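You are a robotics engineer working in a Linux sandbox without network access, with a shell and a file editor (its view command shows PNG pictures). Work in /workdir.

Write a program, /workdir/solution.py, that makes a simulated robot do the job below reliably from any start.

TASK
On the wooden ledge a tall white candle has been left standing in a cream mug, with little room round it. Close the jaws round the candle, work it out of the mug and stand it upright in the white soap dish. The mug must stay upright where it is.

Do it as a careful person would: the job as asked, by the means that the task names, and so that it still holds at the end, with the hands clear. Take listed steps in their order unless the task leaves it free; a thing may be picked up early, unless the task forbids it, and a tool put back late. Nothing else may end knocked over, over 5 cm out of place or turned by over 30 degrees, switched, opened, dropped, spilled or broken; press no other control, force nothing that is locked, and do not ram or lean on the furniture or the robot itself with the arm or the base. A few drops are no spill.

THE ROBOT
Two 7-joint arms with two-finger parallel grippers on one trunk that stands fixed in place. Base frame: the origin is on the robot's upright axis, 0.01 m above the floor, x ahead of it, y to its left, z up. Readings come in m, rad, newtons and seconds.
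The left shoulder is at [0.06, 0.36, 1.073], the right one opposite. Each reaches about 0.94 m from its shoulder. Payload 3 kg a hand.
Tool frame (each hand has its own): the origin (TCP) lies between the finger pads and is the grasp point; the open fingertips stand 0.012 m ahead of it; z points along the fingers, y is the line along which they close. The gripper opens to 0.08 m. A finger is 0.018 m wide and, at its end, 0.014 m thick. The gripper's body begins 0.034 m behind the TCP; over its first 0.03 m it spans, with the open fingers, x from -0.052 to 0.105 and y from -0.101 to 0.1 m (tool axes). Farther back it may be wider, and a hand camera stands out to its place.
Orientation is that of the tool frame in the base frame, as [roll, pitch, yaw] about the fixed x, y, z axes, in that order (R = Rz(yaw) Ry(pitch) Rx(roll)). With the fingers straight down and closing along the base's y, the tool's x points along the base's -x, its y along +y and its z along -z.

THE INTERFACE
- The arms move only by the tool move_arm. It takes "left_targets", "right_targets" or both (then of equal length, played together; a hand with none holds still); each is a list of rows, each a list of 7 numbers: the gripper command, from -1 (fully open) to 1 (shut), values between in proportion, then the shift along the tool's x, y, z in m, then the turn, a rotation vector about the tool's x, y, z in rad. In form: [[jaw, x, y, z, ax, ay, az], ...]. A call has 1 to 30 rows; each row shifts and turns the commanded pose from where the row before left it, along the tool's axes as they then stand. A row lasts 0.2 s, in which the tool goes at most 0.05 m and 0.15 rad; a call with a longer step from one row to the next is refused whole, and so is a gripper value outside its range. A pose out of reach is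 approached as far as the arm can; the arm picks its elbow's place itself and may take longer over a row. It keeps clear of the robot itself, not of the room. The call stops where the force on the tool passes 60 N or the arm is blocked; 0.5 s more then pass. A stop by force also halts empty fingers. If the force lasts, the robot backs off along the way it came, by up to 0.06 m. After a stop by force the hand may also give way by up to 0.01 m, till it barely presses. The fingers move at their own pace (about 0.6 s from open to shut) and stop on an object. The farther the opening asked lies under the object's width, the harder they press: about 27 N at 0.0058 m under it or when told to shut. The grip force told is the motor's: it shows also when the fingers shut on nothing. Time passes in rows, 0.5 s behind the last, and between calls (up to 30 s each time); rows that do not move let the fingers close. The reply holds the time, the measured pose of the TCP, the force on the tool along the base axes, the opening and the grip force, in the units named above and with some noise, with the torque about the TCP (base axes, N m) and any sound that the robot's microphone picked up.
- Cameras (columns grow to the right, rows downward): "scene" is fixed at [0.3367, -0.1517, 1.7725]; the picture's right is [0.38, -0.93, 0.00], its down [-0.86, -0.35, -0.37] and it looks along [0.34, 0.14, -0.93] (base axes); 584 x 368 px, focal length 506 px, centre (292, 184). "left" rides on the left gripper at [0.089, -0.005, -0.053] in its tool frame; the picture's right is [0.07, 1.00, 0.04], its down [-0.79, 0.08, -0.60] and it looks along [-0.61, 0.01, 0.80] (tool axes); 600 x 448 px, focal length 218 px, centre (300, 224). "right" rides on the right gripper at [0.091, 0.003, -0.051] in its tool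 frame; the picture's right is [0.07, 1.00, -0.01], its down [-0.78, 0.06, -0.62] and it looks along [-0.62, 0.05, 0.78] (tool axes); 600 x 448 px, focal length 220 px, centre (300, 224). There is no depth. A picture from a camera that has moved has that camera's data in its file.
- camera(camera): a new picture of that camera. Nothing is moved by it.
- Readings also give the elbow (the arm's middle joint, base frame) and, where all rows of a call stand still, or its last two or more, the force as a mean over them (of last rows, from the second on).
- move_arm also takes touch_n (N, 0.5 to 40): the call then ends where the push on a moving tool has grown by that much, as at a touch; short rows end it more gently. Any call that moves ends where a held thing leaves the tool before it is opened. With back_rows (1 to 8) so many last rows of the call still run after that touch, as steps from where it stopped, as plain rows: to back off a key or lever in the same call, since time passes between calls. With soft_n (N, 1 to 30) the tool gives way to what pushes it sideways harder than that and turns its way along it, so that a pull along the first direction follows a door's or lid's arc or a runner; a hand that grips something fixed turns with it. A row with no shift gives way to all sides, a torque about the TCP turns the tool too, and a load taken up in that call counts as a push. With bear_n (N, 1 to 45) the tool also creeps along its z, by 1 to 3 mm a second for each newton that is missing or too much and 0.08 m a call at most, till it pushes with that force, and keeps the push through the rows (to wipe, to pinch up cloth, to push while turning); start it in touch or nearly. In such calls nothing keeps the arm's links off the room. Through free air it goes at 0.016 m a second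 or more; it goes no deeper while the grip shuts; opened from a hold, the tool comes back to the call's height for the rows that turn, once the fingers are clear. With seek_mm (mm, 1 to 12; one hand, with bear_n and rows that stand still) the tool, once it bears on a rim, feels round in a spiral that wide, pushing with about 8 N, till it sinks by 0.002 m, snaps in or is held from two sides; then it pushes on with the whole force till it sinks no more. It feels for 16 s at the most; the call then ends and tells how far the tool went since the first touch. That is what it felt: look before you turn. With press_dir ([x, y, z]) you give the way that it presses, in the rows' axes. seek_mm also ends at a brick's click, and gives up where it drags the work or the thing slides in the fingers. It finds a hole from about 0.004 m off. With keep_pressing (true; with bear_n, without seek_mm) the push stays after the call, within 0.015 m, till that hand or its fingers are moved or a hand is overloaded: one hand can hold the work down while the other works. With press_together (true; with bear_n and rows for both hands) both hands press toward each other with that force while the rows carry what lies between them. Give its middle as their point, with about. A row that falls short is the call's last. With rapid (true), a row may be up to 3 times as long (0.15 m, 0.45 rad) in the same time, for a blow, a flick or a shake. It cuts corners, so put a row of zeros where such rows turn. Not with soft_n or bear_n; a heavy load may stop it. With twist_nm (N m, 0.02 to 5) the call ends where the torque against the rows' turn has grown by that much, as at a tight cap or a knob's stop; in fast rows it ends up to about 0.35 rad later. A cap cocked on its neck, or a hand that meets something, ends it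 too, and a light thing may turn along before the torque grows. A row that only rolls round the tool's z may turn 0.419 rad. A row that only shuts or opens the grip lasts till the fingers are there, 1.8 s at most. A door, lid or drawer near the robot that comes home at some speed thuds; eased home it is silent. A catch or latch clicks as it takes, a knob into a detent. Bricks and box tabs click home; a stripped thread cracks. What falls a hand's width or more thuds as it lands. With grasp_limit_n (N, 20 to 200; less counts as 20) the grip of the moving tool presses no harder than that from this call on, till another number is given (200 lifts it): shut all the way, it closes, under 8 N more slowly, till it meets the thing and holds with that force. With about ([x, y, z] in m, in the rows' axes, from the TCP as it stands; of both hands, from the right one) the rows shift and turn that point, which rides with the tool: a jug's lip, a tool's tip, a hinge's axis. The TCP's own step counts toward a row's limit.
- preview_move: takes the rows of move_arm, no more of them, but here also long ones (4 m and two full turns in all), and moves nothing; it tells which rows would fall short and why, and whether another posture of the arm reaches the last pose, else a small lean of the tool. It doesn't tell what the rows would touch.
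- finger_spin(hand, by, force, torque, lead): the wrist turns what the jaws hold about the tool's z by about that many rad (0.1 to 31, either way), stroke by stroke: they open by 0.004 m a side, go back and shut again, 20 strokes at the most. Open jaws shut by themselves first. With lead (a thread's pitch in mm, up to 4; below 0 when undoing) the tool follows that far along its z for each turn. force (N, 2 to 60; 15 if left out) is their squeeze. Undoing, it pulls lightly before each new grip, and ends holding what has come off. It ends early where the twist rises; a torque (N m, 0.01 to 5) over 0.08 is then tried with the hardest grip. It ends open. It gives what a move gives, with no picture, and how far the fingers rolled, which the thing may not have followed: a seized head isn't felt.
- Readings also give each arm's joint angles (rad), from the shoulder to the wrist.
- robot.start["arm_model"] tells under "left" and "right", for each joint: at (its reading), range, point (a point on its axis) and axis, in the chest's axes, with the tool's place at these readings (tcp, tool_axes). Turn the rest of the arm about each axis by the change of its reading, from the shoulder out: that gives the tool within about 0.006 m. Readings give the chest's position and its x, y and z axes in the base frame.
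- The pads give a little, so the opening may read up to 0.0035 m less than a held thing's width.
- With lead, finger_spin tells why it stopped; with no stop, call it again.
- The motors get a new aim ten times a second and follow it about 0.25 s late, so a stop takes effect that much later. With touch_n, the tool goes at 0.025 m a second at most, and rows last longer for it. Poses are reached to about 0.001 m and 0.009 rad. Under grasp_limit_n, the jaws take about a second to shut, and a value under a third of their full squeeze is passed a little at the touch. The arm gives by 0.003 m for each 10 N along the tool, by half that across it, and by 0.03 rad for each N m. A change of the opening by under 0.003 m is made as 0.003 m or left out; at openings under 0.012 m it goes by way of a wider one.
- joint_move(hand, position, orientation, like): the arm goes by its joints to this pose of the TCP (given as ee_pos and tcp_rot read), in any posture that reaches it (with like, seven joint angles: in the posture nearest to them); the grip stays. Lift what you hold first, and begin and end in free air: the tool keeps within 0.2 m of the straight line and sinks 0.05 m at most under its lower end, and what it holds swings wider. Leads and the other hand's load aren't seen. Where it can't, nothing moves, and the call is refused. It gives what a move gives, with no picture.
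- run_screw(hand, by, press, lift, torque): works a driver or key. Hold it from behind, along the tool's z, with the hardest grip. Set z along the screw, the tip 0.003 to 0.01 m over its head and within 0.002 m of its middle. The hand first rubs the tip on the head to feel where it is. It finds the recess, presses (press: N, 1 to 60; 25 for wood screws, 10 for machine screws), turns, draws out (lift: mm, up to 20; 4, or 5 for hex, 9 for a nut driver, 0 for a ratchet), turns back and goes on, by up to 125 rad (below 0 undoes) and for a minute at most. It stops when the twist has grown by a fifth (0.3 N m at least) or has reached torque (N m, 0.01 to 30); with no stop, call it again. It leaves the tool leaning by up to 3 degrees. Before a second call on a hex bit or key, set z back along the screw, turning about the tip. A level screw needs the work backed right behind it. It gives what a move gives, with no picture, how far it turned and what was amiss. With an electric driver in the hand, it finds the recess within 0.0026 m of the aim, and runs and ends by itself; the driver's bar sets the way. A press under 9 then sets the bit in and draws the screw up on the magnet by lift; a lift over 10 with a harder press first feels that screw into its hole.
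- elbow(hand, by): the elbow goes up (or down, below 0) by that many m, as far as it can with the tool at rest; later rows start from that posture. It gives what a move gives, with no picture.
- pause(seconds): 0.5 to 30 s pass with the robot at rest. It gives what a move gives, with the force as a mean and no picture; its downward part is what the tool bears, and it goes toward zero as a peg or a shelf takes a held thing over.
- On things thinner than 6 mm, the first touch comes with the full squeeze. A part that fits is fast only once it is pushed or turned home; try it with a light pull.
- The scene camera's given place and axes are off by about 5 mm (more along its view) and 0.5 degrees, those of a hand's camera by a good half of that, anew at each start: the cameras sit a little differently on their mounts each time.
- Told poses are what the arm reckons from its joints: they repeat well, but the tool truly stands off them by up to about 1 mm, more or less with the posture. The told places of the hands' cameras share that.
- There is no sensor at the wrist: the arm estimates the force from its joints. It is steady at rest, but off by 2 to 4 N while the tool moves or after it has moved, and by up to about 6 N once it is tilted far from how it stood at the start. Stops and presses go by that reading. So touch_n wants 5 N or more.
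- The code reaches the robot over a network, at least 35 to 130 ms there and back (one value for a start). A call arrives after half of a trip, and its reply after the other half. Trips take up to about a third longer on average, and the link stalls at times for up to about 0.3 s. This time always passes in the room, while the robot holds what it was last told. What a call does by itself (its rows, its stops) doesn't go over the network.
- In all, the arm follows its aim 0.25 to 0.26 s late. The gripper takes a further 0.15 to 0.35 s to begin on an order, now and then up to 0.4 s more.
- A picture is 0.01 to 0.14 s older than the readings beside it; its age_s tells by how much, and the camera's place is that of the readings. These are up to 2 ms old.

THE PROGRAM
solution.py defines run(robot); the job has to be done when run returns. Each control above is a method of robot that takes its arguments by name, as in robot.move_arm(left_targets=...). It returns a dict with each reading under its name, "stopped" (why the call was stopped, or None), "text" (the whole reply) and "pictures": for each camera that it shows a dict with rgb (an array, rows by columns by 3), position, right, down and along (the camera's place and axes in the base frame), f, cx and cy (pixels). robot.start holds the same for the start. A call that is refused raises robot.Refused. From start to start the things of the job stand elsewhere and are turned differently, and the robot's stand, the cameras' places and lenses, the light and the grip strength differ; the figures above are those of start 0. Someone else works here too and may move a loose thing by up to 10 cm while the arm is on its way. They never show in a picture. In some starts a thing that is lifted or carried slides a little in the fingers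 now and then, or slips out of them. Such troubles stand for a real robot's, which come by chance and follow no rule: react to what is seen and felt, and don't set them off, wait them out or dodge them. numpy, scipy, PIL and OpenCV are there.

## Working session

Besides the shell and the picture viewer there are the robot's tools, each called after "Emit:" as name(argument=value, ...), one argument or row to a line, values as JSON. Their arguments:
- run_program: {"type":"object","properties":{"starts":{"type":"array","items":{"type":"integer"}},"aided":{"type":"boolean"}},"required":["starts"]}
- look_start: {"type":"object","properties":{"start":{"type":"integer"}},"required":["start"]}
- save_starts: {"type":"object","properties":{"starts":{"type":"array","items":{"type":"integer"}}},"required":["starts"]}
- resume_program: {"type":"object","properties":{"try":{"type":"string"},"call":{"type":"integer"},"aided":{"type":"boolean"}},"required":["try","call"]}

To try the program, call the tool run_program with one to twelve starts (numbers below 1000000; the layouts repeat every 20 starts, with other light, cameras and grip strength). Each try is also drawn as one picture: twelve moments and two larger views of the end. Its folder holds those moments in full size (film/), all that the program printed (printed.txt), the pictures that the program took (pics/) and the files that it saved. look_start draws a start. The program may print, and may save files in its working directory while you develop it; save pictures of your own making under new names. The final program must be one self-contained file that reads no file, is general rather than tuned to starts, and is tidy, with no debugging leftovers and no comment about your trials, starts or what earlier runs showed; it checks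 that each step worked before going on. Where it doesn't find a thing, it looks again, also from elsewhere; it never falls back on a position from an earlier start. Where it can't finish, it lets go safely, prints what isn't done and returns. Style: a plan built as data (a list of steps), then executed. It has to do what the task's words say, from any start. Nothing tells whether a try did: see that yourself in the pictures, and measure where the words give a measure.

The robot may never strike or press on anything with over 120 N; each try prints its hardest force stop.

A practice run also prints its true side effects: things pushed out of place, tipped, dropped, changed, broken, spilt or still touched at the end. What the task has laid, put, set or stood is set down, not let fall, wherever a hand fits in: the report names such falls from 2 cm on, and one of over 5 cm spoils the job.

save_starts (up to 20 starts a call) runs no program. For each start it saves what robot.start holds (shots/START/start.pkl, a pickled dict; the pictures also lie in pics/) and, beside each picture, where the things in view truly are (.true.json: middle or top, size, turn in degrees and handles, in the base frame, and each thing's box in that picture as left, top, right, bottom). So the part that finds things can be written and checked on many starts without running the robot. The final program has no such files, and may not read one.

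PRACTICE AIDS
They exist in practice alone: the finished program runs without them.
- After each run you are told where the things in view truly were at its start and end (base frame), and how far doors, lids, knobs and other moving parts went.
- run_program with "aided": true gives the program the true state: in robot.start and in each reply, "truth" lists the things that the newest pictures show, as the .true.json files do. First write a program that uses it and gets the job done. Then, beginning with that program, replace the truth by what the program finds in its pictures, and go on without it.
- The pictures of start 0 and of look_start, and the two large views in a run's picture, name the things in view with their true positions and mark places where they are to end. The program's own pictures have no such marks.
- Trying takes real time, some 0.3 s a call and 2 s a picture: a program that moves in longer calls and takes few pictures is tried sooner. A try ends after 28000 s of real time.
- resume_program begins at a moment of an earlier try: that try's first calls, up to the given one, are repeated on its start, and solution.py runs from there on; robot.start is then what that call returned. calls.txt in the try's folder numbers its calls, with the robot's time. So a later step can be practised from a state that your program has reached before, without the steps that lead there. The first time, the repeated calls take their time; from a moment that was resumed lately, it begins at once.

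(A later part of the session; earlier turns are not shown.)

```bash
cd /workdir && ls && ls dev runs && cat dev/sol.py | sed -n 1,400p
```

```text
dev
pics
runs
shots
solution.py
start0
dev:
b_006_start21.pkl
b_006_start22.pkl
b_006_start23.pkl
b_006_start25.pkl
b_006_start26.pkl
b_006_start31.pkl
b_006_start36.pkl
b_006_start38.pkl
b_006_start39.pkl
b_006_start40.pkl
build.py
clear.py
collect.py
data.py
dbg.py
faults.py
g.png
grid.py
kin.py
kin2.py
lg.py
m_left0.png
m_left1.png
m_right0.png
m_right1.png
m_scene0.png
m_scene1.png
mont.py
q.py
replay.py
shape.py
slides.py
sol.py
st.py
t1.py
t2.py
t3.py
t4.py
tab.py
u.py
v1.py
v2.py
vision.py

runs:
002_start1
003_start0
003_start4
004_start1
004_start2
004_start3
004_start5
004_start6
004_start7
004_start8
004_start9
005_start1
005_start10
005_start11
005_start12
005_start13
005_start14
005_start15
005_start17
005_start5
005_start9
006_start21
006_start22
006_start23
006_start25
006_start26
006_start31
006_start36
006_start38
006_start39
006_start40
007_start0
007_start11
007_start23
007_start9
008_start1
008_start11
008_start12
008_start16
008_start4
008_start5
009_start102
009_start103
009_start106
009_start107
009_start108
009_start110
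009_start113
009_start114
009_start115
009_start117
009_start118
009_start119
010_start100
010_start101
010_start103
010_start106
010_start107
010_start109
010_start113
010_start114
010_start116
"""Take the candle out of the mug and stand it upright in the soap dish.

Candle, mug and dish are measured by fitting their outlines to the edges in the pictures.
The right hand takes the candle from the side; the left hand's camera watches. PLAN, at the
end of the file, lists the steps. Lengths are in metres, angles in radians, forces in newtons.
"""
import copy
import itertools
from collections import Counter, namedtuple

import cv2
import numpy as np
from scipy.linalg import block_diag
from scipy.ndimage import map_coordinates
from scipy.spatial.transform import Rotation

UP = np.array([0.0, 0.0, 1.0])

# ------------------------------------------------------------------ the things
# Usual sizes in metres. Each thing's own size and place are measured in the pictures.
CANDLE_RADIUS, CANDLE_HEIGHT = 0.0302, 0.190
MUG_RADIUS, MUG_HEIGHT, MUG_FLOOR = 0.0403, 0.0955, 0.007
DISH_LENGTH, DISH_WIDTH, DISH_HEIGHT, DISH_FLOOR = 0.110, 0.078, 0.022, 0.004
FLOORS = {"mug": MUG_FLOOR, "dish": DISH_FLOOR}
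RIMS = {"mug": MUG_HEIGHT, "dish": DISH_HEIGHT}
THINGS = ("candle", "mug", "dish")

# A thing is eight numbers: its foot, its lean, its turn, and its width and height over the usual.
X, Y, Z, LEAN_X, LEAN_Y, TURN, WIDE, TALL = range(8)


def arc(radius, height, rounding, first, last, count, centre=(0.0, 0.0)):
    """Outline rows (point, direction, tube radius) along a level arc, pale side to the left."""
    angle = np.radians(np.linspace(first, last, count))
    cos, sin, one, way = np.cos(angle), np.sin(angle), np.ones(count), np.sign(last - first)
    return np.c_[centre[0] + (radius - rounding) * cos, centre[1] + (radius - rounding) * sin,
                 height * one, -way * sin, way * cos, 0 * one, rounding * one]


def line(first, last, rounding, count):
    """Outline rows along a straight tube, pale side to the left."""
    way = np.subtract(last, first)
    return np.c_[np.linspace(first, last, count),
                 np.tile([*way / np.linalg.norm(way), rounding], (count, 1))]


def flanks(radius, low, high, count):
    """Outline rows up the right flank of an upright cylinder and down its left."""
    return np.r_[line((0, 0, low), (0, 0, high), radius, count),
                 line((0, 0, high), (0, 0, low), radius, count)]


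def drum(radius, low, high):
    """Points round both ends of an upright cylinder."""
    return np.vstack([arc(radius, height, 0.0, 0, 340, 18)[:, :3] for height in (low, high)])


def dish_rim(corner=0.0165, rounding=0.0015):
    """Outline rows round the rim of the dish, a rectangle with round corners."""
    height = DISH_HEIGHT - rounding
    centres = np.array([(1, 1), (-1, 1), (-1, -1), (1, -1)]) * (
        DISH_LENGTH / 2 - corner, DISH_WIDTH / 2 - corner)
    bends = [arc(corner, height, rounding, 90 * i, 90 * i + 90, 4, c) for i, c in enumerate(centres)]
    sides = [line(bends[i - 1][-1, :3], bends[i][0, :3], rounding, 14)[1:-1] for i in range(4)]
    return np.vstack(bends + sides)


# Round things are described with their x axis towards the camera.
CANDLE_HEAD = np.r_[arc(CANDLE_RADIUS, CANDLE_HEIGHT - 0.003, 0.003, 90, 270, 24),
                    flanks(CANDLE_RADIUS, 0.105, CANDLE_HEIGHT - 0.006, 18)]
CANDLE_FOOT = np.r_[arc(CANDLE_RADIUS, 0.002, 0.002, -65, 65, 12),
                    flanks(CANDLE_RADIUS, 0.006, 0.1, 18)]
OUTLINES = {
    "candle": np.r_[CANDLE_HEAD, CANDLE_FOOT],
    "mug": np.r_[arc(MUG_RADIUS, MUG_HEIGHT - 0.002, 0.002, 70, -70, 18),
                 arc(MUG_RADIUS, MUG_HEIGHT - 0.002, 0.002, 90, 270, 18),
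                 flanks(MUG_RADIUS - 0.0005, 0.06, MUG_HEIGHT - 0.005, 6),
                 flanks(MUG_RADIUS - 0.0013, 0.025, 0.055, 6),
                 arc(MUG_RADIUS - 0.002, 0.008, 0.008, -70, 70, 12)],
    "dish": dish_rim(),
}


def place_points(thing, local):
    """Base-frame points for points given from a thing's foot, at its usual size."""
    thing = thing[..., None, :]
    scaled = local * thing[..., [WIDE, WIDE, TALL]]
    lean = thing[..., LEAN_X:TURN]
    dip = np.sum(lean * scaled[..., :2], axis=-1, keepdims=True)
    return thing[..., :3] + scaled + np.concatenate([lean * scaled[..., 2:], -dip], axis=-1)


def silhouette(name, rows, thing, eye):
    """Points on the outline of one or many things as seen from eye, and the way out at each."""
    turn = thing[..., TURN] if name == "dish" else np.arctan2(eye[1] - thing[..., Y],
                                                              eye[0] - thing[..., X])
    turned = Rotation.from_rotvec(-turn[..., None] * UP).as_matrix()
    centre = place_points(thing, rows[:, :3] @ turned)
    along = rows[:, 3:6] @ turned
    radius = rows[:, 6:] * thing[..., WIDE, None, None]
    out = np.cross(along, eye - centre)
    distance = np.linalg.norm(out, axis=-1, keepdims=True) + 1e-9
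    out /= distance
    sine = np.minimum(radius / distance, 1.0)
    out = out * np.sqrt(1 - sine ** 2) + np.cross(out, along) * sine
    return centre + radius * out, out


# ---------------------------------------------------------------------- seeing
SEARCH_X, SEARCH_Y, SEARCH_Z = (0.54, 0.90), (-0.60, 0.36), (0.92, 0.94)
SHIFT_REACH = 0.13      # how far round its last place a thing is looked for
EDGE_WEIGHT = 0.15      # neighbouring edge points share most of their error
GOOD_FIT = 0.5          # share of an outline that has to lie on edges
BETTER_FIT = 0.15       # by how much a new place has to fit better than the last one


def hand_boxes(opening):
    """The fingers, their carriers and the body of a hand, as x, y and z spans in tool axes."""
    boxes = [((-0.03, 0.021), (-0.102, 0.102), (-0.1, -0.033))]
    for inner in (-opening / 2, opening / 2):
        out = np.copysign(1.0, inner)
        boxes.append(((-0.011, 0.011), (inner - 0.002 * out, inner + 0.017 * out), (-0.012, 0.014)))
        boxes.append(((-0.012, 0.012), (inner + 0.002 * out, inner + 0.028 * out), (-0.04, -0.008)))
    return boxes


class View:
    """A picture, its camera, and the pixels in it that no hand covers."""

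    def __init__(self, camera, picture, hands):
        self.camera = camera
        self.focal, self.centre = picture["f"], np.array([picture["cx"], picture["cy"]]) - 0.5
        self.told_eye = np.array(picture["position"], float)
        self.told_axes = np.array([picture[k] for k in ("right", "down", "along")], float).T
        self.eye, self.axes = self.told_eye, self.told_axes
        # Wood and bamboo are dark in blue; wax, china and paper are bright in it.
        self.pale = np.asarray(picture["rgb"], np.float32) @ np.float32([0.0, 0.25, 0.75])
        self.tone = np.log(cv2.GaussianBlur(self.pale, (0, 0), 0.8) + 0.15 * self.pale.mean())
        self.free_depth = np.zeros(self.pale.shape, np.float32)
        self.free_depth[3:-3, 3:-3] = np.inf
        for position, rotation, opening in hands:
            for box in hand_boxes(opening):
                corners = position + list(itertools.product(*box)) @ rotation.T
                self.free_depth = self.covered(self.free_depth, corners)

    def correct(self, error):
        """Take the camera as shifted and turned by error, in its own axes."""
        self.eye = self.told_eye + self.told_axes @ error[:3]
        self.axes = self.told_axes @ Rotation.from_rotvec(error[3:]).as_matrix()

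    def project(self, points):
        local = (points - self.eye) @ self.axes
        return self.centre + self.focal * local[..., :2] / np.maximum(local[..., 2:], 0.003)

    def depth(self, points):
        return (points - self.eye) @ self.axes[:, 2]

    def covered(self, free_depth, corners):
        """How far each pixel sees once the convex body with these corners is in the way, too."""
        body = np.full_like(free_depth, np.inf)
        depth = float(self.depth(corners).mean())
        if depth > 0.01:
            cv2.fillConvexPoly(body, cv2.convexHull(self.project(corners).round().astype(np.int32)), depth)
        return np.minimum(free_depth, body)

    def read(self, image, points):
        """The values of an image of this view at points of the room."""
        pixel = np.clip(self.project(points) + 0.5, 0, np.subtract(image.shape[::-1], 1)).astype(int)
        return image[pixel[..., 1], pixel[..., 0]]

    def sees(self, points, free_depth):
        depth = self.depth(points)
        return (depth > 0.02) & (depth < self.read(free_depth, points) + 0.015)

    def edges(self, points, out, reach):
        """Near each outline point the step from pale to dark: pixel, normal, contrast, px per m."""
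        pixel = self.project(points)
        normal = out @ self.axes[:, :2]
        normal /= np.linalg.norm(normal, axis=1, keepdims=True)
        zoom = np.sum((self.project(points + 1e-3 * out) - pixel) * normal, axis=1) / 1e-3
        steps = np.arange(-16, 16.01, 0.25)
        aside = normal[:, ::-1] * (1, -1)
        probes = pixel[:, None] + steps[:, None] * normal[:, None]
        profile = np.mean([map_coordinates(self.pale, (probes + k * aside[:, None]).T[::-1],
                                           order=1, mode="nearest").T for k in (-1, 0, 1)], axis=0)
        drop, steps = profile[:, :-6] - profile[:, 6:], steps[3:-3]
        width = (1.5 + reach * zoom)[:, None]
        best = np.argmax(drop * np.clip(1.5 - (steps / width) ** 2, 0, 1), axis=1)
        each = np.arange(len(points))
        peak = np.maximum(drop - 0.5 * drop[each, best, None], 1e-6) * (abs(steps - steps[best, None]) <= 1.5)
        offset = peak @ steps / peak.sum(axis=1)
        contrast = drop[each, best] / (profile[each, best] + 10)
        return pixel + offset[:, None] * normal, normal, contrast, zoom


def likeness(views, name, rows, things, gap):
    """For each of many things, how much paler the pictures are inside its outline than outside."""
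    total = np.zeros(len(things))
    for view, first in itertools.product(views, range(0, len(things), 1000)):
        points, out = silhouette(name, rows, things[first:first + 1000], view.eye)
        step = view.read(view.tone, points - gap * out) - view.read(view.tone, points + gap * out)
        votes = np.where(view.sees(points, view.free_depth), np.tanh(step / 0.15), 0.2)
        total[first:first + 1000] += votes.mean(axis=1)
    return total / len(views)


def best_apart(things, scores, count):
    """The best few things that stand apart from one another."""
    chosen = []
    while len(things) and len(chosen) < count:
        chosen.append(things[np.argmax(scores)])
        change = things - chosen[-1]
        apart = (np.linalg.norm(change[:, :3], axis=1) > 0.02) | (abs(np.sin(change[:, TURN])) > 0.5)
        things, scores = things[apart], scores[apart]
    return np.array(chosen)


def search(views, name, rows, thing, choices):
    """The likeliest variants of a thing; choices holds the values to try for some of its numbers."""
    grid = np.stack(np.meshgrid(*choices.values()), axis=-1).reshape(-1, len(choices))
    things = np.tile(thing, (len(grid), 1))
    things[:, list(choices)] = grid
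    things = best_apart(things, likeness(views, name, rows[::3], things, 0.008), 25)
    strides = np.array([np.eye(8)[k] * (values[1] - values[0]) for k, values in choices.items()])
    strides = np.r_[np.zeros((1, 8)), strides, -strides]
    for share, gap in [(0.5, 0.006)] * 4 + [(0.25, 0.004)] * 5 + [(0.1, 0.003)] * 4:
        near = things[:, None] + share * strides
        scores = likeness(views, name, rows, near.reshape(-1, 8), gap).reshape(len(things), -1)
        things, scores = near[np.arange(len(things)), scores.argmax(axis=1)], scores.max(axis=1)
    return best_apart(things, scores, 3)


class Belief:
    """Candle, mug, dish and the cameras' mounting errors, as one Kalman filter."""

    PARTS = {"candle": slice(0, 8), "mug": slice(8, 16), "dish": slice(16, 24),
             "left": slice(24, 30), "right": slice(30, 36), "scene": slice(36, 42)}
    SIZE = 42

    def __init__(self):
        self.state, self.spread = np.zeros(self.SIZE), np.zeros((self.SIZE, self.SIZE))
        for camera, shift, turn in (("left", 0.002, 0.004), ("right", 0.002, 0.004), ("scene", 0.006, 0.009)):
            self.doubt(camera, dict(enumerate([shift] * 3 + [turn] * 3)))
        for name in THINGS:
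            self[name][[Z, WIDE, TALL]] = np.mean(SEARCH_Z), 1.0, 1.0
            self.doubt(name, {Z: 0.0005, WIDE: 0.01, TALL: 0.01})
        self["candle"][Z] += MUG_FLOOR
        self.doubt_along(sum(self.vector(name, {Z: 0.02}) for name in THINGS))
        self.doubt_along(sum(self.vector(name, {WIDE: 0.06, TALL: 0.06}) for name in THINGS))

    def __getitem__(self, part):
        return self.state[self.PARTS[part]]

    def vector(self, part, amounts):
        vector = np.zeros(self.SIZE)
        vector[self.PARTS[part]][list(amounts)] = list(amounts.values())
        return vector

    def doubt_along(self, vector):
        """Allow that the state has changed along this vector, by about its length."""
        self.spread += np.outer(vector, vector)

    def doubt(self, part, amounts):
        """Allow that these numbers of a part have changed, each by about its amount."""
        self.spread += np.diag(self.vector(part, amounts) ** 2)

    def learn(self, vector, miss, noise):
        """Take in a measurement that found vector . state too small by miss."""
        gain = self.spread @ vector / (vector @ self.spread @ vector + noise ** 2)
        self.state += gain * miss
        self.spread -= np.outer(gain, vector @ self.spread)

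    def carry(self, rotation, shift):
        """Move the candle along with the hand that holds it."""
        candle = self["candle"]
        candle[:3] = rotation @ candle[:3] + shift
        candle[LEAN_X:TURN] = (rotation @ [*candle[LEAN_X:TURN], 1.0])[:2]
        change = block_diag(rotation, rotation[:2, :2], np.eye(self.SIZE - 5))
        self.spread = change @ self.spread @ change.T

    def clamp(self, position, rotation):
        """The jaws of a hand at this pose have drawn the candle's axis into the plane between them."""
        self.doubt("mug", {X: 0.001, Y: 0.001})
        self.doubt("candle", {X: 0.002, Y: 0.002, LEAN_X: 0.005, LEAN_Y: 0.005})
        x, y, _ = across = rotation[:, 1]
        for height in (0.0, CANDLE_HEIGHT):
            self.learn(self.vector("candle", {X: x, Y: y, LEAN_X: height * x, LEAN_Y: height * y}),
                       (position - self.point("candle", height)) @ across, 0.0003)

    def doubt_hold(self, position, rotation):
        """Allow that the candle has slid down, crept along the fingers, and swung between the pads."""
        (x, y), below = rotation[:2, 2], position[2] - self["candle"][Z]
        self.doubt("candle", {Z: 0.005})
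        self.doubt_along(0.001 * self.vector("candle", {X: x, Y: y}))
        self.doubt_along(0.01 * self.vector("candle", {X: -below * x, Y: -below * y, LEAN_X: x, LEAN_Y: y}))

    def point(self, name, height):
        """The point on a thing's axis at this height of its usual size."""
        return place_points(self[name], height * UP[None])[0]

    def candle_in_mug(self):
        offset = self["candle"][:3] - self.point("mug", MUG_HEIGHT)
        return np.hypot(*offset[:2]) < 0.02 and offset[2] < -0.003

    def outline(self, view, name):
        """The outline rows of a thing that other things leave open, and the view's free depth."""
        rows, free_depth = OUTLINES[name], view.free_depth
        sunk = self.point("mug", MUG_HEIGHT)[2] - self["candle"][Z] if self.candle_in_mug() else -0.01
        if name == "candle":
            rows = rows[rows[:, 2] > sunk + 0.01]
        else:
            free_depth = view.covered(free_depth, place_points(
                self["candle"], drum(CANDLE_RADIUS + 0.003, sunk + 0.007, CANDLE_HEIGHT)))
        if name == "dish":
            free_depth = view.covered(free_depth, place_points(
                self["mug"], drum(MUG_RADIUS + 0.003, 0.0, MUG_HEIGHT)))
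        overhead = (rows[:, 5] == 0) & (self[name][Z] + rows[:, 2] > view.eye[2] - 0.01)
        return rows[~overhead], free_depth

    def compare(self, view, name, rows, free_depth, reach):
        """A thing's open outline against a picture: slopes and misses over the noise, and merits."""
        error, nudge = self[view.camera], 1e-5
        view.correct(error)
        points, out = silhouette(name, rows, self[name] + nudge * np.eye(9, 8, -1), view.eye)
        visible = view.sees(points[0], free_depth)
        points, out = points[:, visible], out[0, visible]
        found, normal, contrast, zoom = view.edges(points[0], out, reach)
        pixels = list(view.project(points))
        for change in nudge * np.eye(6):
            view.correct(error + change)
            pixels.append(view.project(points[0]))
        view.correct(error)
        noise = np.hypot(0.3, 0.0003 * zoom)
        misses = np.sum((found - pixels) * normal, axis=2) / noise
        slopes = np.zeros((len(found), self.SIZE))
        slopes[:, self.PARTS[name]] = (misses[0] - misses[1:9]).T / nudge
        slopes[:, self.PARTS[view.camera]] = (misses[0] - misses[9:]).T / nudge
        merit = np.clip(contrast / 0.12, 0, 1) ** 2 / (1 + (misses[0] / (2 + reach * zoom / noise)) ** 2) ** 2
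        return slopes, misses[0], merit

    def align(self, view, name):
        """Shift a view's camera a little, so that a thing's outline lies roughly where it shows."""
        thing = self[name]
        view.correct(self[view.camera])
        nearby = {axis: thing[axis] + np.linspace(-0.012, 0.012, 5) for axis in (X, Y)}
        shown = search([view], name, self.outline(view, name)[0], thing, nearby)[0]
        self[view.camera][:3] += (thing - shown)[:3] @ view.told_axes

    def fit(self, views, names, align=False):
        """Draw these things' outlines onto the edges in the pictures; tells how well each fits."""
        prior = self.state.copy()
        for view in views:
            if align:
                self.align(view, names[0])
            view.correct(self[view.camera])
        pairs = [(view, name, *self.outline(view, name)) for view in views for name in names]
        for reach in (0.005, 0.003, 0.002, 0.001, 0.0005, 0.0, 0.0):
            compared = [self.compare(*pair, reach) for pair in pairs]
            slopes, misses, merits = (np.concatenate(part) for part in zip(*compared))
            weighted = slopes.T * merits * EDGE_WEIGHT
            spread = np.linalg.solve(np.eye(self.SIZE) + self.spread @ weighted @ slopes, self.spread)
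            self.state = prior + spread @ weighted @ (misses + slopes @ (self.state - prior))
        self.spread = (spread + spread.T) / 2
        owners = np.repeat([pair[1] for pair in pairs], [len(part[2]) for part in compared])
        return np.array([merits[owners == name].sum() / max(np.sum(owners == name), 20) for name in names])

    def shifted(self, names, place):
        """A copy in which the first of these things stands at a new place, and the others went along."""
        other = copy.deepcopy(self)
        for axis in (X, Y):
            together = sum(self.vector(name, {axis: 1.0}) for name in names)
            other.state += together * (place[axis] - self[names[0]][axis])
            other.doubt_along(0.02 * together)
        if "dish" in names:
            other["dish"][TURN] = place[TURN]
            other.doubt("dish", {TURN: 0.2})
        if "candle" in names:
            other.doubt("candle", {X: 0.002, Y: 0.002, LEAN_X: 0.002, LEAN_Y: 0.002})
        return other


def locate(belief, views, names, anywhere):
    """The belief once things that stand together are found, at their last place or elsewhere; or None."""
    lead = belief[names[0]]
    bounds = (SEARCH_X, SEARCH_Y) if anywhere else lead[:2, None] + (-SHIFT_REACH, SHIFT_REACH)
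    choices = {axis: np.arange(*bounds[axis], 0.012) for axis in (X, Y)}
    if anywhere:
        choices[Z] = np.add(SEARCH_Z, lead[Z] - belief["dish"][Z])
    if "dish" in names:
        choices[TURN] = np.arange(10) * np.pi / 10
    for view in views:
        view.correct(belief[view.camera])
    places = search(views, names[0], CANDLE_HEAD if "candle" in names else OUTLINES[names[0]], lead, choices)
    guesses = [copy.deepcopy(belief)] + [belief.shifted(names, place) for place in places]
    merits = np.array([guess.fit(views, names, align=anywhere) for guess in guesses])
    gains = np.mean(merits - merits[0], axis=1)
    best = np.argmax(gains) if gains.max() > BETTER_FIT or merits[0].min() < GOOD_FIT else 0
    #DBG note('  ', [v.camera[0] for v in views], names, merits.min(axis=1).round(2))
    return guesses[best] if merits[best].min() >= GOOD_FIT else None
```

```bash
cd /workdir && cat dev/sol.py | sed -n 400,800p; cat dev/build.py dev/dbg.py dev/faults.py dev/lg.py
```

```text
def locate_held(belief, view):
    """The belief once it is found how far the candle has slid in the jaws; or None."""
    guess = copy.deepcopy(belief)
    view.correct(guess[view.camera])
    candle, rows = guess["candle"], guess.outline(view, "candle")[0]
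    candle[Z] = search([view], "candle", rows, candle, {Z: candle[Z] + np.arange(-0.06, 0.02, 0.004)})[0, Z]
    merit = guess.fit([view], ["candle"])[0]
    #DBG note('   hold', view.camera[0], round(merit, 2), round(1000 * (guess["candle"][Z] - belief["candle"][Z]), 1))
    return guess if merit > GOOD_FIT else None


# ---------------------------------------------------------------------- moving
OPEN, SHUT = -1.0, 1.0
BRISK, STEADY, CREEP = 0.03, 0.02, 0.003    # way per row
TURN_PER_ROW, ROWS_PER_CALL = 0.12, 30
RIGHT_SHOULDER = np.array([0.06, -0.36])
WRIST_BEND = 0.28       # a level hand has to point this far inward of the line from its shoulder
LEVEL_POSTURE = [-0.2, 0.0, 0.4, 2.4, 2.5, 0.8, 0.2]


class Setback(Exception):
    """A step did not do what it should."""


def require(condition, complaint):
    if not condition:
        raise Setback(complaint)


def bearing(way):
    return np.arctan2(way[1], way[0])


def level(heading, pitch=0.0):
    """Tool axes with the fingers along heading, dipped by pitch, and the camera on top."""
    return Rotation.from_euler("ZY", [heading, pitch]).as_matrix() @ [[0, 0, 1], [0, -1, 0], [1, 0, 0]]


def downward(heading, lean):
    """Tool axes with the fingers down, leaning towards heading, where the camera looks."""
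    return Rotation.from_euler("ZY", [heading, -lean]).as_matrix() @ np.diag([-1.0, 1.0, -1.0])


def heading_at(point):
    """The way that the level right hand points when it works at this point."""
    return bearing(point[:2] - RIGHT_SHOULDER) + WRIST_BEND


class Arms:
    """The robot's controls in terms of base-frame poses, and its newest readings."""

    def __init__(self, robot):
        self.robot, self.reading = robot, robot.start
        self.jaws = {"left": OPEN, "right": OPEN}

    def pose(self, hand):
        return (np.array(self.reading[f"{hand}_ee_pos"]),
                Rotation.from_euler("xyz", self.reading[f"{hand}_tcp_rot"]).as_matrix())

    def opening(self, hand):
        return self.reading[f"{hand}_grip_width"]

    def look(self, *cameras):
        hands = [(*self.pose(hand), self.opening(hand)) for hand in self.jaws]
        return [View(camera, self.robot.camera(camera=camera)["pictures"][camera], hands)
                for camera in cameras]

    def glide(self, hand, position, rotation, pace, **options):
        """Go straight towards a pose; tells why the hand was stopped, if it was."""
        here, axes = self.pose(hand)
        way, turn = position - here, Rotation.from_matrix(axes.T @ rotation).as_rotvec()
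        count = 1 + int(max(np.linalg.norm(way) / pace, np.linalg.norm(turn) / TURN_PER_ROW))
        shifts = Rotation.from_rotvec(np.outer(np.arange(count), -turn / count)).apply(way @ axes / count)
        rows = np.c_[np.full(count, self.jaws[hand]), shifts, np.tile(turn / count, (count, 1))].tolist()
        for first in range(0, count, ROWS_PER_CALL):
            self.reading = self.robot.move_arm(**{f"{hand}_targets": rows[first:first + ROWS_PER_CALL]},
                                               **options)
            if self.reading["stopped"]:
                break
        return self.reading["stopped"]

    def move(self, hand, position, rotation, pace=BRISK, **options):
        """Go straight to a pose, and make sure that the hand got there."""
        stopped = self.glide(hand, position, rotation, pace, **options)
        require(not stopped, stopped)
        require(np.linalg.norm(self.pose(hand)[0] - position) < 0.015, f"the {hand} hand fell short")

    def swing_right(self, position, rotation):
        """Bring the right arm by its joints into the posture in which its hand is level."""
        self.reading = self.robot.joint_move(
            hand="right", position=list(position), like=LEVEL_POSTURE,
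            orientation=Rotation.from_matrix(rotation).as_euler("xyz").tolist())
        require(not self.reading["stopped"], self.reading["stopped"])

    def set_right_jaws(self, command):
        self.jaws["right"] = command
        self.reading = self.robot.move_arm(right_targets=[[command, 0, 0, 0, 0, 0, 0]] * 3)

    def rest(self):
        self.reading = self.robot.pause(seconds=0.5)


# --------------------------------------------------------------------- the job
# Free places in front of the ledge to look from: position and heading of the left hand, then of the right.
LOOKOUTS = [((0.40, 0.13, 1.29), -0.3, (0.48, -0.33, 1.25), 0.4),
            ((0.40, 0.02, 1.25), -0.1, (0.48, -0.43, 1.22), 0.25),
            ((0.38, 0.17, 1.33), -0.5, (0.48, -0.24, 1.22), 0.6)]
LOOKOUT_TILT = 0.35
# From where the left hand watches the dish: how far to its side, and how high above it.
WATCH_POSTS = [(0.35, 0.24), (0.30, 0.30), (0.42, 0.30)]
WATCH_X, WATCH_Y_LIMIT, WATCH_TILT = 0.41, 0.17, 0.45
# From where the right hand looks at a point: how far short of it, how high above it, and its pitch.
DISH_STANDOFFS = [(0.17, 0.23, 0.35), (0.10, 0.12, 0.0), (0.16, 0.21, 0.0)]
CANDLE_STANDOFFS = [(0.15, 0.09, 0.0), (0.105, 0.04, 0.0), (0.065, 0.0, 0.0)]
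FINAL_STANDOFFS = [(0.17, 0.05, 0.0), (0.18, 0.11, 0.2)]
# Shifts across the dish to try, one after the other, when the candle's foot meets the rim.
NUDGES = [0.0, 0.0, 0.004, -0.004]

GRIP_OVER_RIM = 0.055   # keeps the body of the hand above the mug
GRIP_SHORT = 0.005      # keeps the candle off the palm
SHORTEST_HOLD = 0.025   # least length of candle above the grip to carry it away with
LIFT_STAGE = 0.07
CLEARANCE = 0.03        # of the candle's foot over the mug's rim while it is carried
LAST_LOOK = 0.045       # of the foot over the dish's rim while all of the rim still shows
HOVER = 0.008           # of the foot over the dish's rim where it begins to creep
SEATED = 0.003          # how near to a floor the foot has to be to stand on it
MOVED = 0.006           # a thing found this far from its last place has been moved
TOUCH_FORCE, PULL_FORCE = 8, 15


class Job:
    """The steps of the job, and what is known while it goes on."""

    def __init__(self, robot):
        self.arms, self.belief = Arms(robot), Belief()
        self.lookouts, self.watch_posts = itertools.cycle(LOOKOUTS), itertools.cycle(WATCH_POSTS)
        self.final_standoffs, self.nudges = itertools.cycle(FINAL_STANDOFFS), itertools.cycle(NUDGES)
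        self.held_at = None     # while the candle is held: the hand's pose that the belief refers to
        self.home = None        # and where its foot can be stood back

    def look(self, *cameras):
        """New pictures; for each, the arm stands a little differently off its told pose."""
        for camera in cameras:
            self.belief.doubt(camera, dict(enumerate([0.0004] * 3 + [0.001] * 3)))
        return self.arms.look(*cameras)

    def find(self, views, *groups, anywhere=False):
        """Update the belief by the first of these groups of things that shows; tells if it has moved."""
        for names in groups:
            found = locate(self.belief, views, names, anywhere)
            if found:
                shift, self.belief = found[names[0]] - self.belief[names[0]], found
                return np.hypot(shift[X], shift[Y]) > MOVED
        raise Setback(f"the {groups[0][0]} is not to be seen")

    def rim(self, holder):
        return self.belief.point(holder, RIMS[holder])

    def floor(self, holder):
        return self.belief.point(holder, FLOORS[holder])

    def grip_point(self):
        candle = self.belief["candle"]
        return self.belief.point("candle", (self.rim("mug")[2] + GRIP_OVER_RIM - candle[Z]) / candle[TALL])

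    def holding(self):
        width = 2 * CANDLE_RADIUS * self.belief["candle"][WIDE]
        return self.arms.jaws["right"] == SHUT and abs(self.arms.opening("right") - width) < 0.007

    def stand_off(self, point, short, above, pitch, **options):
        """Point the right hand at a point from some way off."""
        heading = heading_at(point)
        self.arms.move("right", point - short * level(heading)[:, 2] + above * UP,
                       level(heading, pitch), **options)

    def check_hold(self):
        """Measure how the candle sits in the jaws now; tells how much of it stands above them."""
        require(self.holding(), "the candle has slipped out of the jaws")
        (before, axes), (position, rotation) = self.held_at, self.arms.pose("right")
        self.held_at, turn = (position, rotation), rotation @ axes.T
        self.belief.carry(turn, position - turn @ before)
        self.belief.doubt_hold(position, rotation)
        for camera in ("right", "left"):
            found = locate_held(self.belief, self.look(camera)[0])
            if found:
                self.belief = found
                return found.point("candle", CANDLE_HEIGHT)[2] - position[2]
        raise Setback("the candle does not show clearly in the jaws")

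    def check_dish(self):
        views = self.look("left")
        self.belief.fit(views, ["candle"])
        require(not self.find(views, ["dish"]), "the dish has been moved")

    def pose_for(self, foot):
        """The pose of the right hand that has the held candle upright, with its foot here."""
        (position, rotation), candle = self.held_at, self.belief["candle"]
        turn = (Rotation.from_rotvec((heading_at(foot) - bearing(rotation[:, 2])) * UP)
                * Rotation.from_rotvec([candle[LEAN_Y], -candle[LEAN_X], 0.0])).as_matrix()
        return foot + turn @ (position - candle[:3]), turn @ rotation

    def move_candle(self, foot, **options):
        """Bring the held candle's foot to this point; tells how much of it stands above the jaws then."""
        self.arms.move("right", *self.pose_for(foot), STEADY, **options)
        return self.check_hold()

    def bring_over(self, holder):
        """Raise the candle's foot well above the mug's rim, then carry it level to above a holder."""
        for name in ("candle", holder):
            foot = np.array([*self.belief[name][:2], self.rim("mug")[2] + CLEARANCE])
            if np.linalg.norm(foot - self.belief["candle"][:3]) > SEATED:
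                self.move_candle(foot)

    def lower_onto(self, floor):
        """Lower the candle until it touches, and make sure that it is this floor that it stands on."""
        self.arms.glide("right", *self.pose_for(floor - 3 * SEATED * UP), CREEP, touch_n=TOUCH_FORCE)
        self.check_hold()
        #DBG note('   seat', round(1000 * (self.belief["candle"][Z] - floor[2]), 1))
        require(abs(self.belief["candle"][Z] - floor[2]) < SEATED, "its foot stopped at the wrong height")

    def prepare(self):
        left, _, right, heading = LOOKOUTS[0]
        self.arms.move("left", left, self.arms.pose("left")[1])
        self.arms.move("right", np.add(right, (-0.04, 0.0, 0.04)), self.arms.pose("right")[1])
        self.arms.swing_right(right, level(heading, LOOKOUT_TILT))

    def survey(self):
        left, left_heading, right, right_heading = next(self.lookouts)
        self.arms.move("right", right, level(right_heading, LOOKOUT_TILT))
        self.arms.move("left", left, downward(left_heading, LOOKOUT_TILT))
        self.belief = Belief()
        views = self.look("scene", "left", "right")
        self.find(views, ["dish"], anywhere=True)
        self.find(views, ["candle", "mug"], ["candle"], anywhere=True)
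        if not self.belief.candle_in_mug():
            self.find(views, ["mug"], anywhere=True)

    def inspect(self):
        for standoff in DISH_STANDOFFS:
            self.stand_off(self.rim("dish"), *standoff)
            self.find(self.look("right"), ["dish"])

    def reach(self):
        group = ["candle", "mug"] if self.belief.candle_in_mug() else ["candle"]
        for standoff in CANDLE_STANDOFFS:
            self.stand_off(self.grip_point(), *standoff)
            require(not self.find(self.look("right"), group), "the candle has been moved")
        self.stand_off(self.grip_point(), GRIP_SHORT, 0.0, 0.0, touch_n=TOUCH_FORCE)
        require(not self.find(self.look("right"), ["candle"]), "the candle is not between the jaws")

    def grip(self):
        self.arms.set_right_jaws(SHUT)
        require(self.holding(), "the jaws did not close on the candle")
        self.held_at = self.arms.pose("right")
        self.belief.clamp(*self.held_at)
        self.home = self.belief["candle"][:3].copy()

    def lift(self):
        clear = self.rim("mug")[2] + CLEARANCE
        while self.belief["candle"][Z] < clear - CLEARANCE / 3:
            foot = np.array([*self.home[:2], min(self.belief["candle"][Z] + LIFT_STAGE, clear)])
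            hold = self.move_candle(foot, touch_n=PULL_FORCE)
            require(hold > SHORTEST_HOLD, "the candle has slid too far in the jaws")
            if self.belief.candle_in_mug():
                require(self.belief.fit(self.look("left"), ["mug"])[0] > GOOD_FIT, "the mug has not stayed put")

    def carry(self):
        self.bring_over("dish")
        dish, (aside, above) = self.floor("dish"), next(self.watch_posts)
        post = np.array([WATCH_X, min(dish[1] + aside, WATCH_Y_LIMIT), dish[2] + above])
        self.arms.move("left", post, downward(bearing(dish - post), WATCH_TILT))
        self.check_hold()
        self.check_dish()

    def set_down(self):
        turn = self.belief["dish"][TURN]
        nudge = next(self.nudges) * np.array([-np.sin(turn), np.cos(turn), 0.0])
        self.move_candle(self.rim("dish") + nudge + LAST_LOOK * UP, touch_n=TOUCH_FORCE)
        self.check_dish()
        self.move_candle(self.rim("dish") + nudge + HOVER * UP, touch_n=TOUCH_FORCE)
        self.lower_onto(self.floor("dish") + nudge)

    def release(self):
        """Open the jaws, and draw them back if they are near the candle."""
        if self.arms.jaws["right"] == SHUT:
            self.belief.doubt("candle", {X: 0.002, Y: 0.002, Z: 0.001, LEAN_X: 0.02, LEAN_Y: 0.02})
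        self.arms.set_right_jaws(OPEN)
        require(self.arms.opening("right") > 0.075, "the jaws did not open")
        position, rotation = self.arms.pose("right")
        if np.linalg.norm(position[:2] - self.belief["candle"][:2]) < 0.1:
            self.arms.move("right", position - 0.09 * rotation[:, 2], rotation, STEADY)

    def verify(self):
        self.stand_off(self.grip_point(), *next(self.final_standoffs))
        views = self.look("right", "left")
        for name in THINGS:
            self.find(views, [name])
        candle = self.belief["candle"]
        offset = candle[:3] - self.floor("dish")
        #DBG note('   end', (1000 * offset).round(1), candle[LEAN_X:TURN].round(3))
        require(np.hypot(*offset[:2]) < DISH_LENGTH / 2 - CANDLE_RADIUS, "the candle is not in the dish")
        require(np.hypot(*candle[LEAN_X:TURN]) < 0.04 and offset[2] < 2 * SEATED, "the candle does not stand flat")

    def put_back(self):
        """Stand a held candle back where it was taken from or, once it is out of there, in the mug."""
        if not self.holding():
            return
        self.check_hold()
        foot = self.belief["candle"][:3]
        if foot[2] > self.rim("mug")[2] - SEATED or np.linalg.norm(foot[:2] - self.home[:2]) > 2 * MOVED:
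            left, heading, _, _ = LOOKOUTS[0]
            self.arms.move("left", left, downward(heading, LOOKOUT_TILT))
            self.find(self.look("left"), ["mug"])
            self.bring_over("mug")
            self.belief.fit(self.look("left"), ["candle", "mug"])
            self.home = self.floor("mug")
            self.move_candle(self.rim("mug") + HOVER * UP, touch_n=TOUCH_FORCE)
        self.lower_onto(self.home)

    def put_down(self):
        """Lower a candle that is still held straight down, until something bears it."""
        if self.holding():
            position, rotation = self.arms.pose("right")
            self.arms.glide("right", position - CANDLE_HEIGHT * UP, rotation, STEADY, touch_n=TOUCH_FORCE)


# -------------------------------------------------------------------- the plan
# holds: the step begins with the candle in the jaws. retry: the steps to go on from after its setbacks, in turn.
Step = namedtuple("Step", "action goal holds retry")
PLAN = [
    Step(Job.prepare, "draw the hands back and level the right one", False, [Job.prepare]),
    Step(Job.survey, "find the candle, the mug and the soap dish", False, [Job.survey]),
    Step(Job.inspect, "measure the dish from close by", False, [Job.survey]),
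    Step(Job.reach, "bring the open jaws round the candle", False, [Job.reach, Job.survey]),
    Step(Job.grip, "close the jaws on the candle", False, [Job.reach, Job.survey]),
    Step(Job.lift, "work the candle out of the mug", True, [Job.reach, Job.reach, Job.survey]),
    Step(Job.carry, "carry the candle over the dish", True, [Job.carry] * 3 + [Job.survey]),
    Step(Job.set_down, "stand the candle in the dish", True, [Job.carry] * 3 + [Job.survey]),
    Step(Job.release, "let go and draw the hand clear", False, [Job.release]),
    Step(Job.verify, "see that candle and mug stand upright", False, [Job.verify, Job.survey]),
]
WAY_OUT = [
    Step(Job.put_back, "stand the candle back in the mug", True, []),
    Step(Job.put_down, "set the candle down where it is", True, []),
    Step(Job.release, "let go and draw the hand clear", False, []),
]
SETBACK_LIMIT = 16


def attempt(robot, job, step, after_setback=False):
    """Do one step; tells whether it worked."""
    #DBG note('==', step.action.__name__); JOB[:] = [job]; hook(job, step.action.__name__)
    try:
        if after_setback and step.holds:
            job.check_hold()
        elif after_setback:
            job.put_back()
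            job.release()
        step.action(job)
        return True
    except (Setback, robot.Refused) as trouble:
        print(f"Could not {step.goal}: {trouble}.")
        #DBG note('   !!', str(trouble)[:60])
        job.arms.rest()
        return False


def run(robot):
    job, actions = Job(robot), [step.action for step in PLAN]
    index, setbacks, worked = 0, Counter(), True
    while index < len(PLAN) and sum(setbacks.values()) < SETBACK_LIMIT:
        step = PLAN[index]
        worked = attempt(robot, job, step, after_setback=not worked)
        if worked:
            index += 1
        else:
            lost = step.holds and not job.holding()
            retry = Job.survey if lost else step.retry[setbacks[index] % len(step.retry)]
            setbacks[index] += 1
            index = actions.index(retry)
    if index == len(PLAN):
        print("The candle stands upright in the soap dish.")
        return
    for step in WAY_OUT:
        attempt(robot, job, step)
    print("The job is not finished. Not done: " + "; ".join(step.goal for step in PLAN[index:]) + ".")
import sys,re
s=open('dev/sol.py').read()
if len(sys.argv)>1:
    s=s.replace('#DBG ','')+open('dev/dbg.py').read()+''.join(open(f).read() for f in sys.argv[2:])
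else:
    s=re.sub(r'(?m)^ *#DBG .*\n','',s)
open('solution.py','w').write(s)


import pickle, traceback
LINES, JOB, REC, TRUTH = [], [], [], {}
def hook(job, name): pass
def note(*a):
    LINES.append(' '.join(str(x) for x in a))
class Spy:
    def __init__(s, r):
        s.r = r; s.start = r.start; s.Refused = r.Refused; s.last = r.start; s.see(r.start)
    def see(s, o):
        TRUTH.update({x['name']: x for x in o.get('truth', [])})
    def errs(s):
        if not (JOB and 'soap dish' in TRUTH and 'tall pillar candle' in TRUTH): return ''
        b = JOB[0].belief; c, d = TRUTH['tall pillar candle'], TRUTH['soap dish']
        return f"ec{(1000*(b.point('candle', .095)-c['centre'])).round(1)} ed{(1000*(b.point('dish', .011)-d['centre'])).round(1)}"
    def log(s, h, o, e):
        s.last = o; s.see(o)
        t = ' '.join(f"{n[:1]}{TRUTH[n]['centre']}t{TRUTH[n]['tilt']}" for n in ['tall pillar candle', 'mug', 'soap dish'] if n in TRUTH)
        note(e, o['clock'], h, o[h+'_ee_pos'], 'F', o['right_wrist_force'], 'w', o['right_grip_width'], t, (o['stopped'] or '')[:80], o.get('heard') or '')
        return o
    def pre(s):
        e = s.errs() if getattr(s, 'looked', 0) else ''; s.looked = 0; return e
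    def move_arm(s, **k):
        e = s.pre(); o = s.log('left' if 'left_targets' in k else 'right', s.r.move_arm(**k), e)
        if 'right_targets' in k and getattr(s, 'cmd', None):
            p, R = s.cmd
            for r in k['right_targets']:
                p = p+R@r[1:4]; R = R@Rotation.from_rotvec(r[4:]).as_matrix()
            s.cmd = None if o['stopped'] else (p, R)
            0 and note('#', (1000*(o['right_ee_pos']-p)).round(1), (1000*(Rotation.from_euler('xyz', o['right_tcp_rot'])*Rotation.from_matrix(R.T)).as_rotvec()).round(1))
        return o
    def joint_move(s, **k):
        s.cmd = (np.array(k['position']), Rotation.from_euler('xyz', k['orientation']).as_matrix())
        e = s.pre(); return s.log('right', s.r.joint_move(**k), e)
    def pause(s, **k):
        e = s.pre(); return s.log("right", s.r.pause(**k), e)
    def camera(s, camera):
        o = s.r.camera(camera=camera); s.see(o); s.looked = 1
        REC.append(dict(tag=[l for l in LINES if l.startswith('==')][-1][3:], cam=camera, reply=o, last={k: v for k, v in s.last.items() if k != 'pictures'}, T=dict(TRUTH), state=JOB[0].belief.state.copy(), spread=JOB[0].belief.spread.copy()))
        return o
plain_run = run
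def run(robot):
    np.set_printoptions(suppress=True)
    spy = Spy(robot)
    try:
        plain_run(spy)
    except Exception:
        note(traceback.format_exc()); print(traceback.format_exc()[-600:])
    note(spy.errs())
    open('log.txt', 'w').write('\n'.join(LINES)+'\n'); pickle.dump(REC, open('rec.pkl', 'wb'))

SEEN = Counter()
def hook(job, name):
    global SETBACK_LIMIT
    SEEN[name] += 1
    if name == 'prepare':
        yaws = {122: 0, 26: 1, 79: 2, 72: 3, -156: 4, -75: 5, -89: 6, 87: 7, 60: 8, -163: 9, 129: 10, -40: 11, 22: 12, -174: 13, -22: 14, 124: 15, -15: 16, -171: 17, 101: 18, 69: 19}
        job.arms.robot.camera(camera='scene'); REC.clear()
    if name == 'inspect' and SEEN[name] == 1:
        yaws = {122: 0, 26: 1, 79: 2, 72: 3, -156: 4, -75: 5, -89: 6, 87: 7, 60: 8, -163: 9, 129: 10, -40: 11, 22: 12, -174: 13, -22: 14, 124: 15, -15: 16, -171: 17, 101: 18, 69: 19}
        SEEN['layout'] = yaws[min(yaws, key=lambda y: abs(y-TRUTH['soap dish']['yaw']))]
    f = FAULTS.get(SEEN['layout']); b = job.belief
    if SEEN[name] > 1 or name in ('prepare', 'survey'): return
    if (f, name) in (('dishA', 'carry'), ('dishB', 'set_down')):
        b['dish'][[X, Y, TURN]] += (0.02, -0.07, 0.4) if f == 'dishA' else (-0.02, 0.05, -0.3)
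    if (f, name) in (('mugL', 'reach'), ('mugR', 'reach')):
        for n in ('candle', 'mug'): b[n][:2] += (0.01, 0.05) if f == 'mugL' else (-0.02, -0.09)
    if (f, name) == ('rim', 'carry'): job.nudges = iter([0.008]+[0]*9)
    if (f, name) == ('back', 'carry'): job.nudges = iter([0.009, -0.009, 0.012, -0.02]+[0]*9)
    if (f, name) == ('giveup', 'carry'): job.nudges = iter([0.009]*9); SETBACK_LIMIT = 2
    if (f, name) == ('drop', 'lift'):
        job.arms.set_right_jaws(OPEN); p, R = job.arms.pose('right'); job.arms.move('right', p+0.068*UP, R); job.arms.set_right_jaws(SHUT)
    if (f, name) == ('ledge', 'release'):
        d = job.floor('dish'); job.move_candle(d+0.05*UP); job.move_candle(d+(0, .1, .05)); job.lower_onto(d+(0, .1, -.004))
FAULTS = {1: 'dishA', 3: 'dishB', 9: 'mugL', 7: 'mugR', 0: 'rim', 16: 'back', 14: 'giveup', 13: 'drop', 6: 'ledge'}
import sys,re
for f in sys.argv[1:]:
    print(f);out=''
    for l in open(f'runs/{f}/log.txt'):
        l=l.rstrip()
        if l.startswith('=='): out+='\n'+l[3:]+':'
        elif l.startswith('  '): out+=' '+re.sub(r"[',]",'',re.sub(r'\s+',' ',l.strip()))
        elif l.startswith('ec'): out+=' '+re.sub(r'\s+',' ',re.match(r'ec.*?\] ed.*?\]',l).group(0))+' |'
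    print(out)
```

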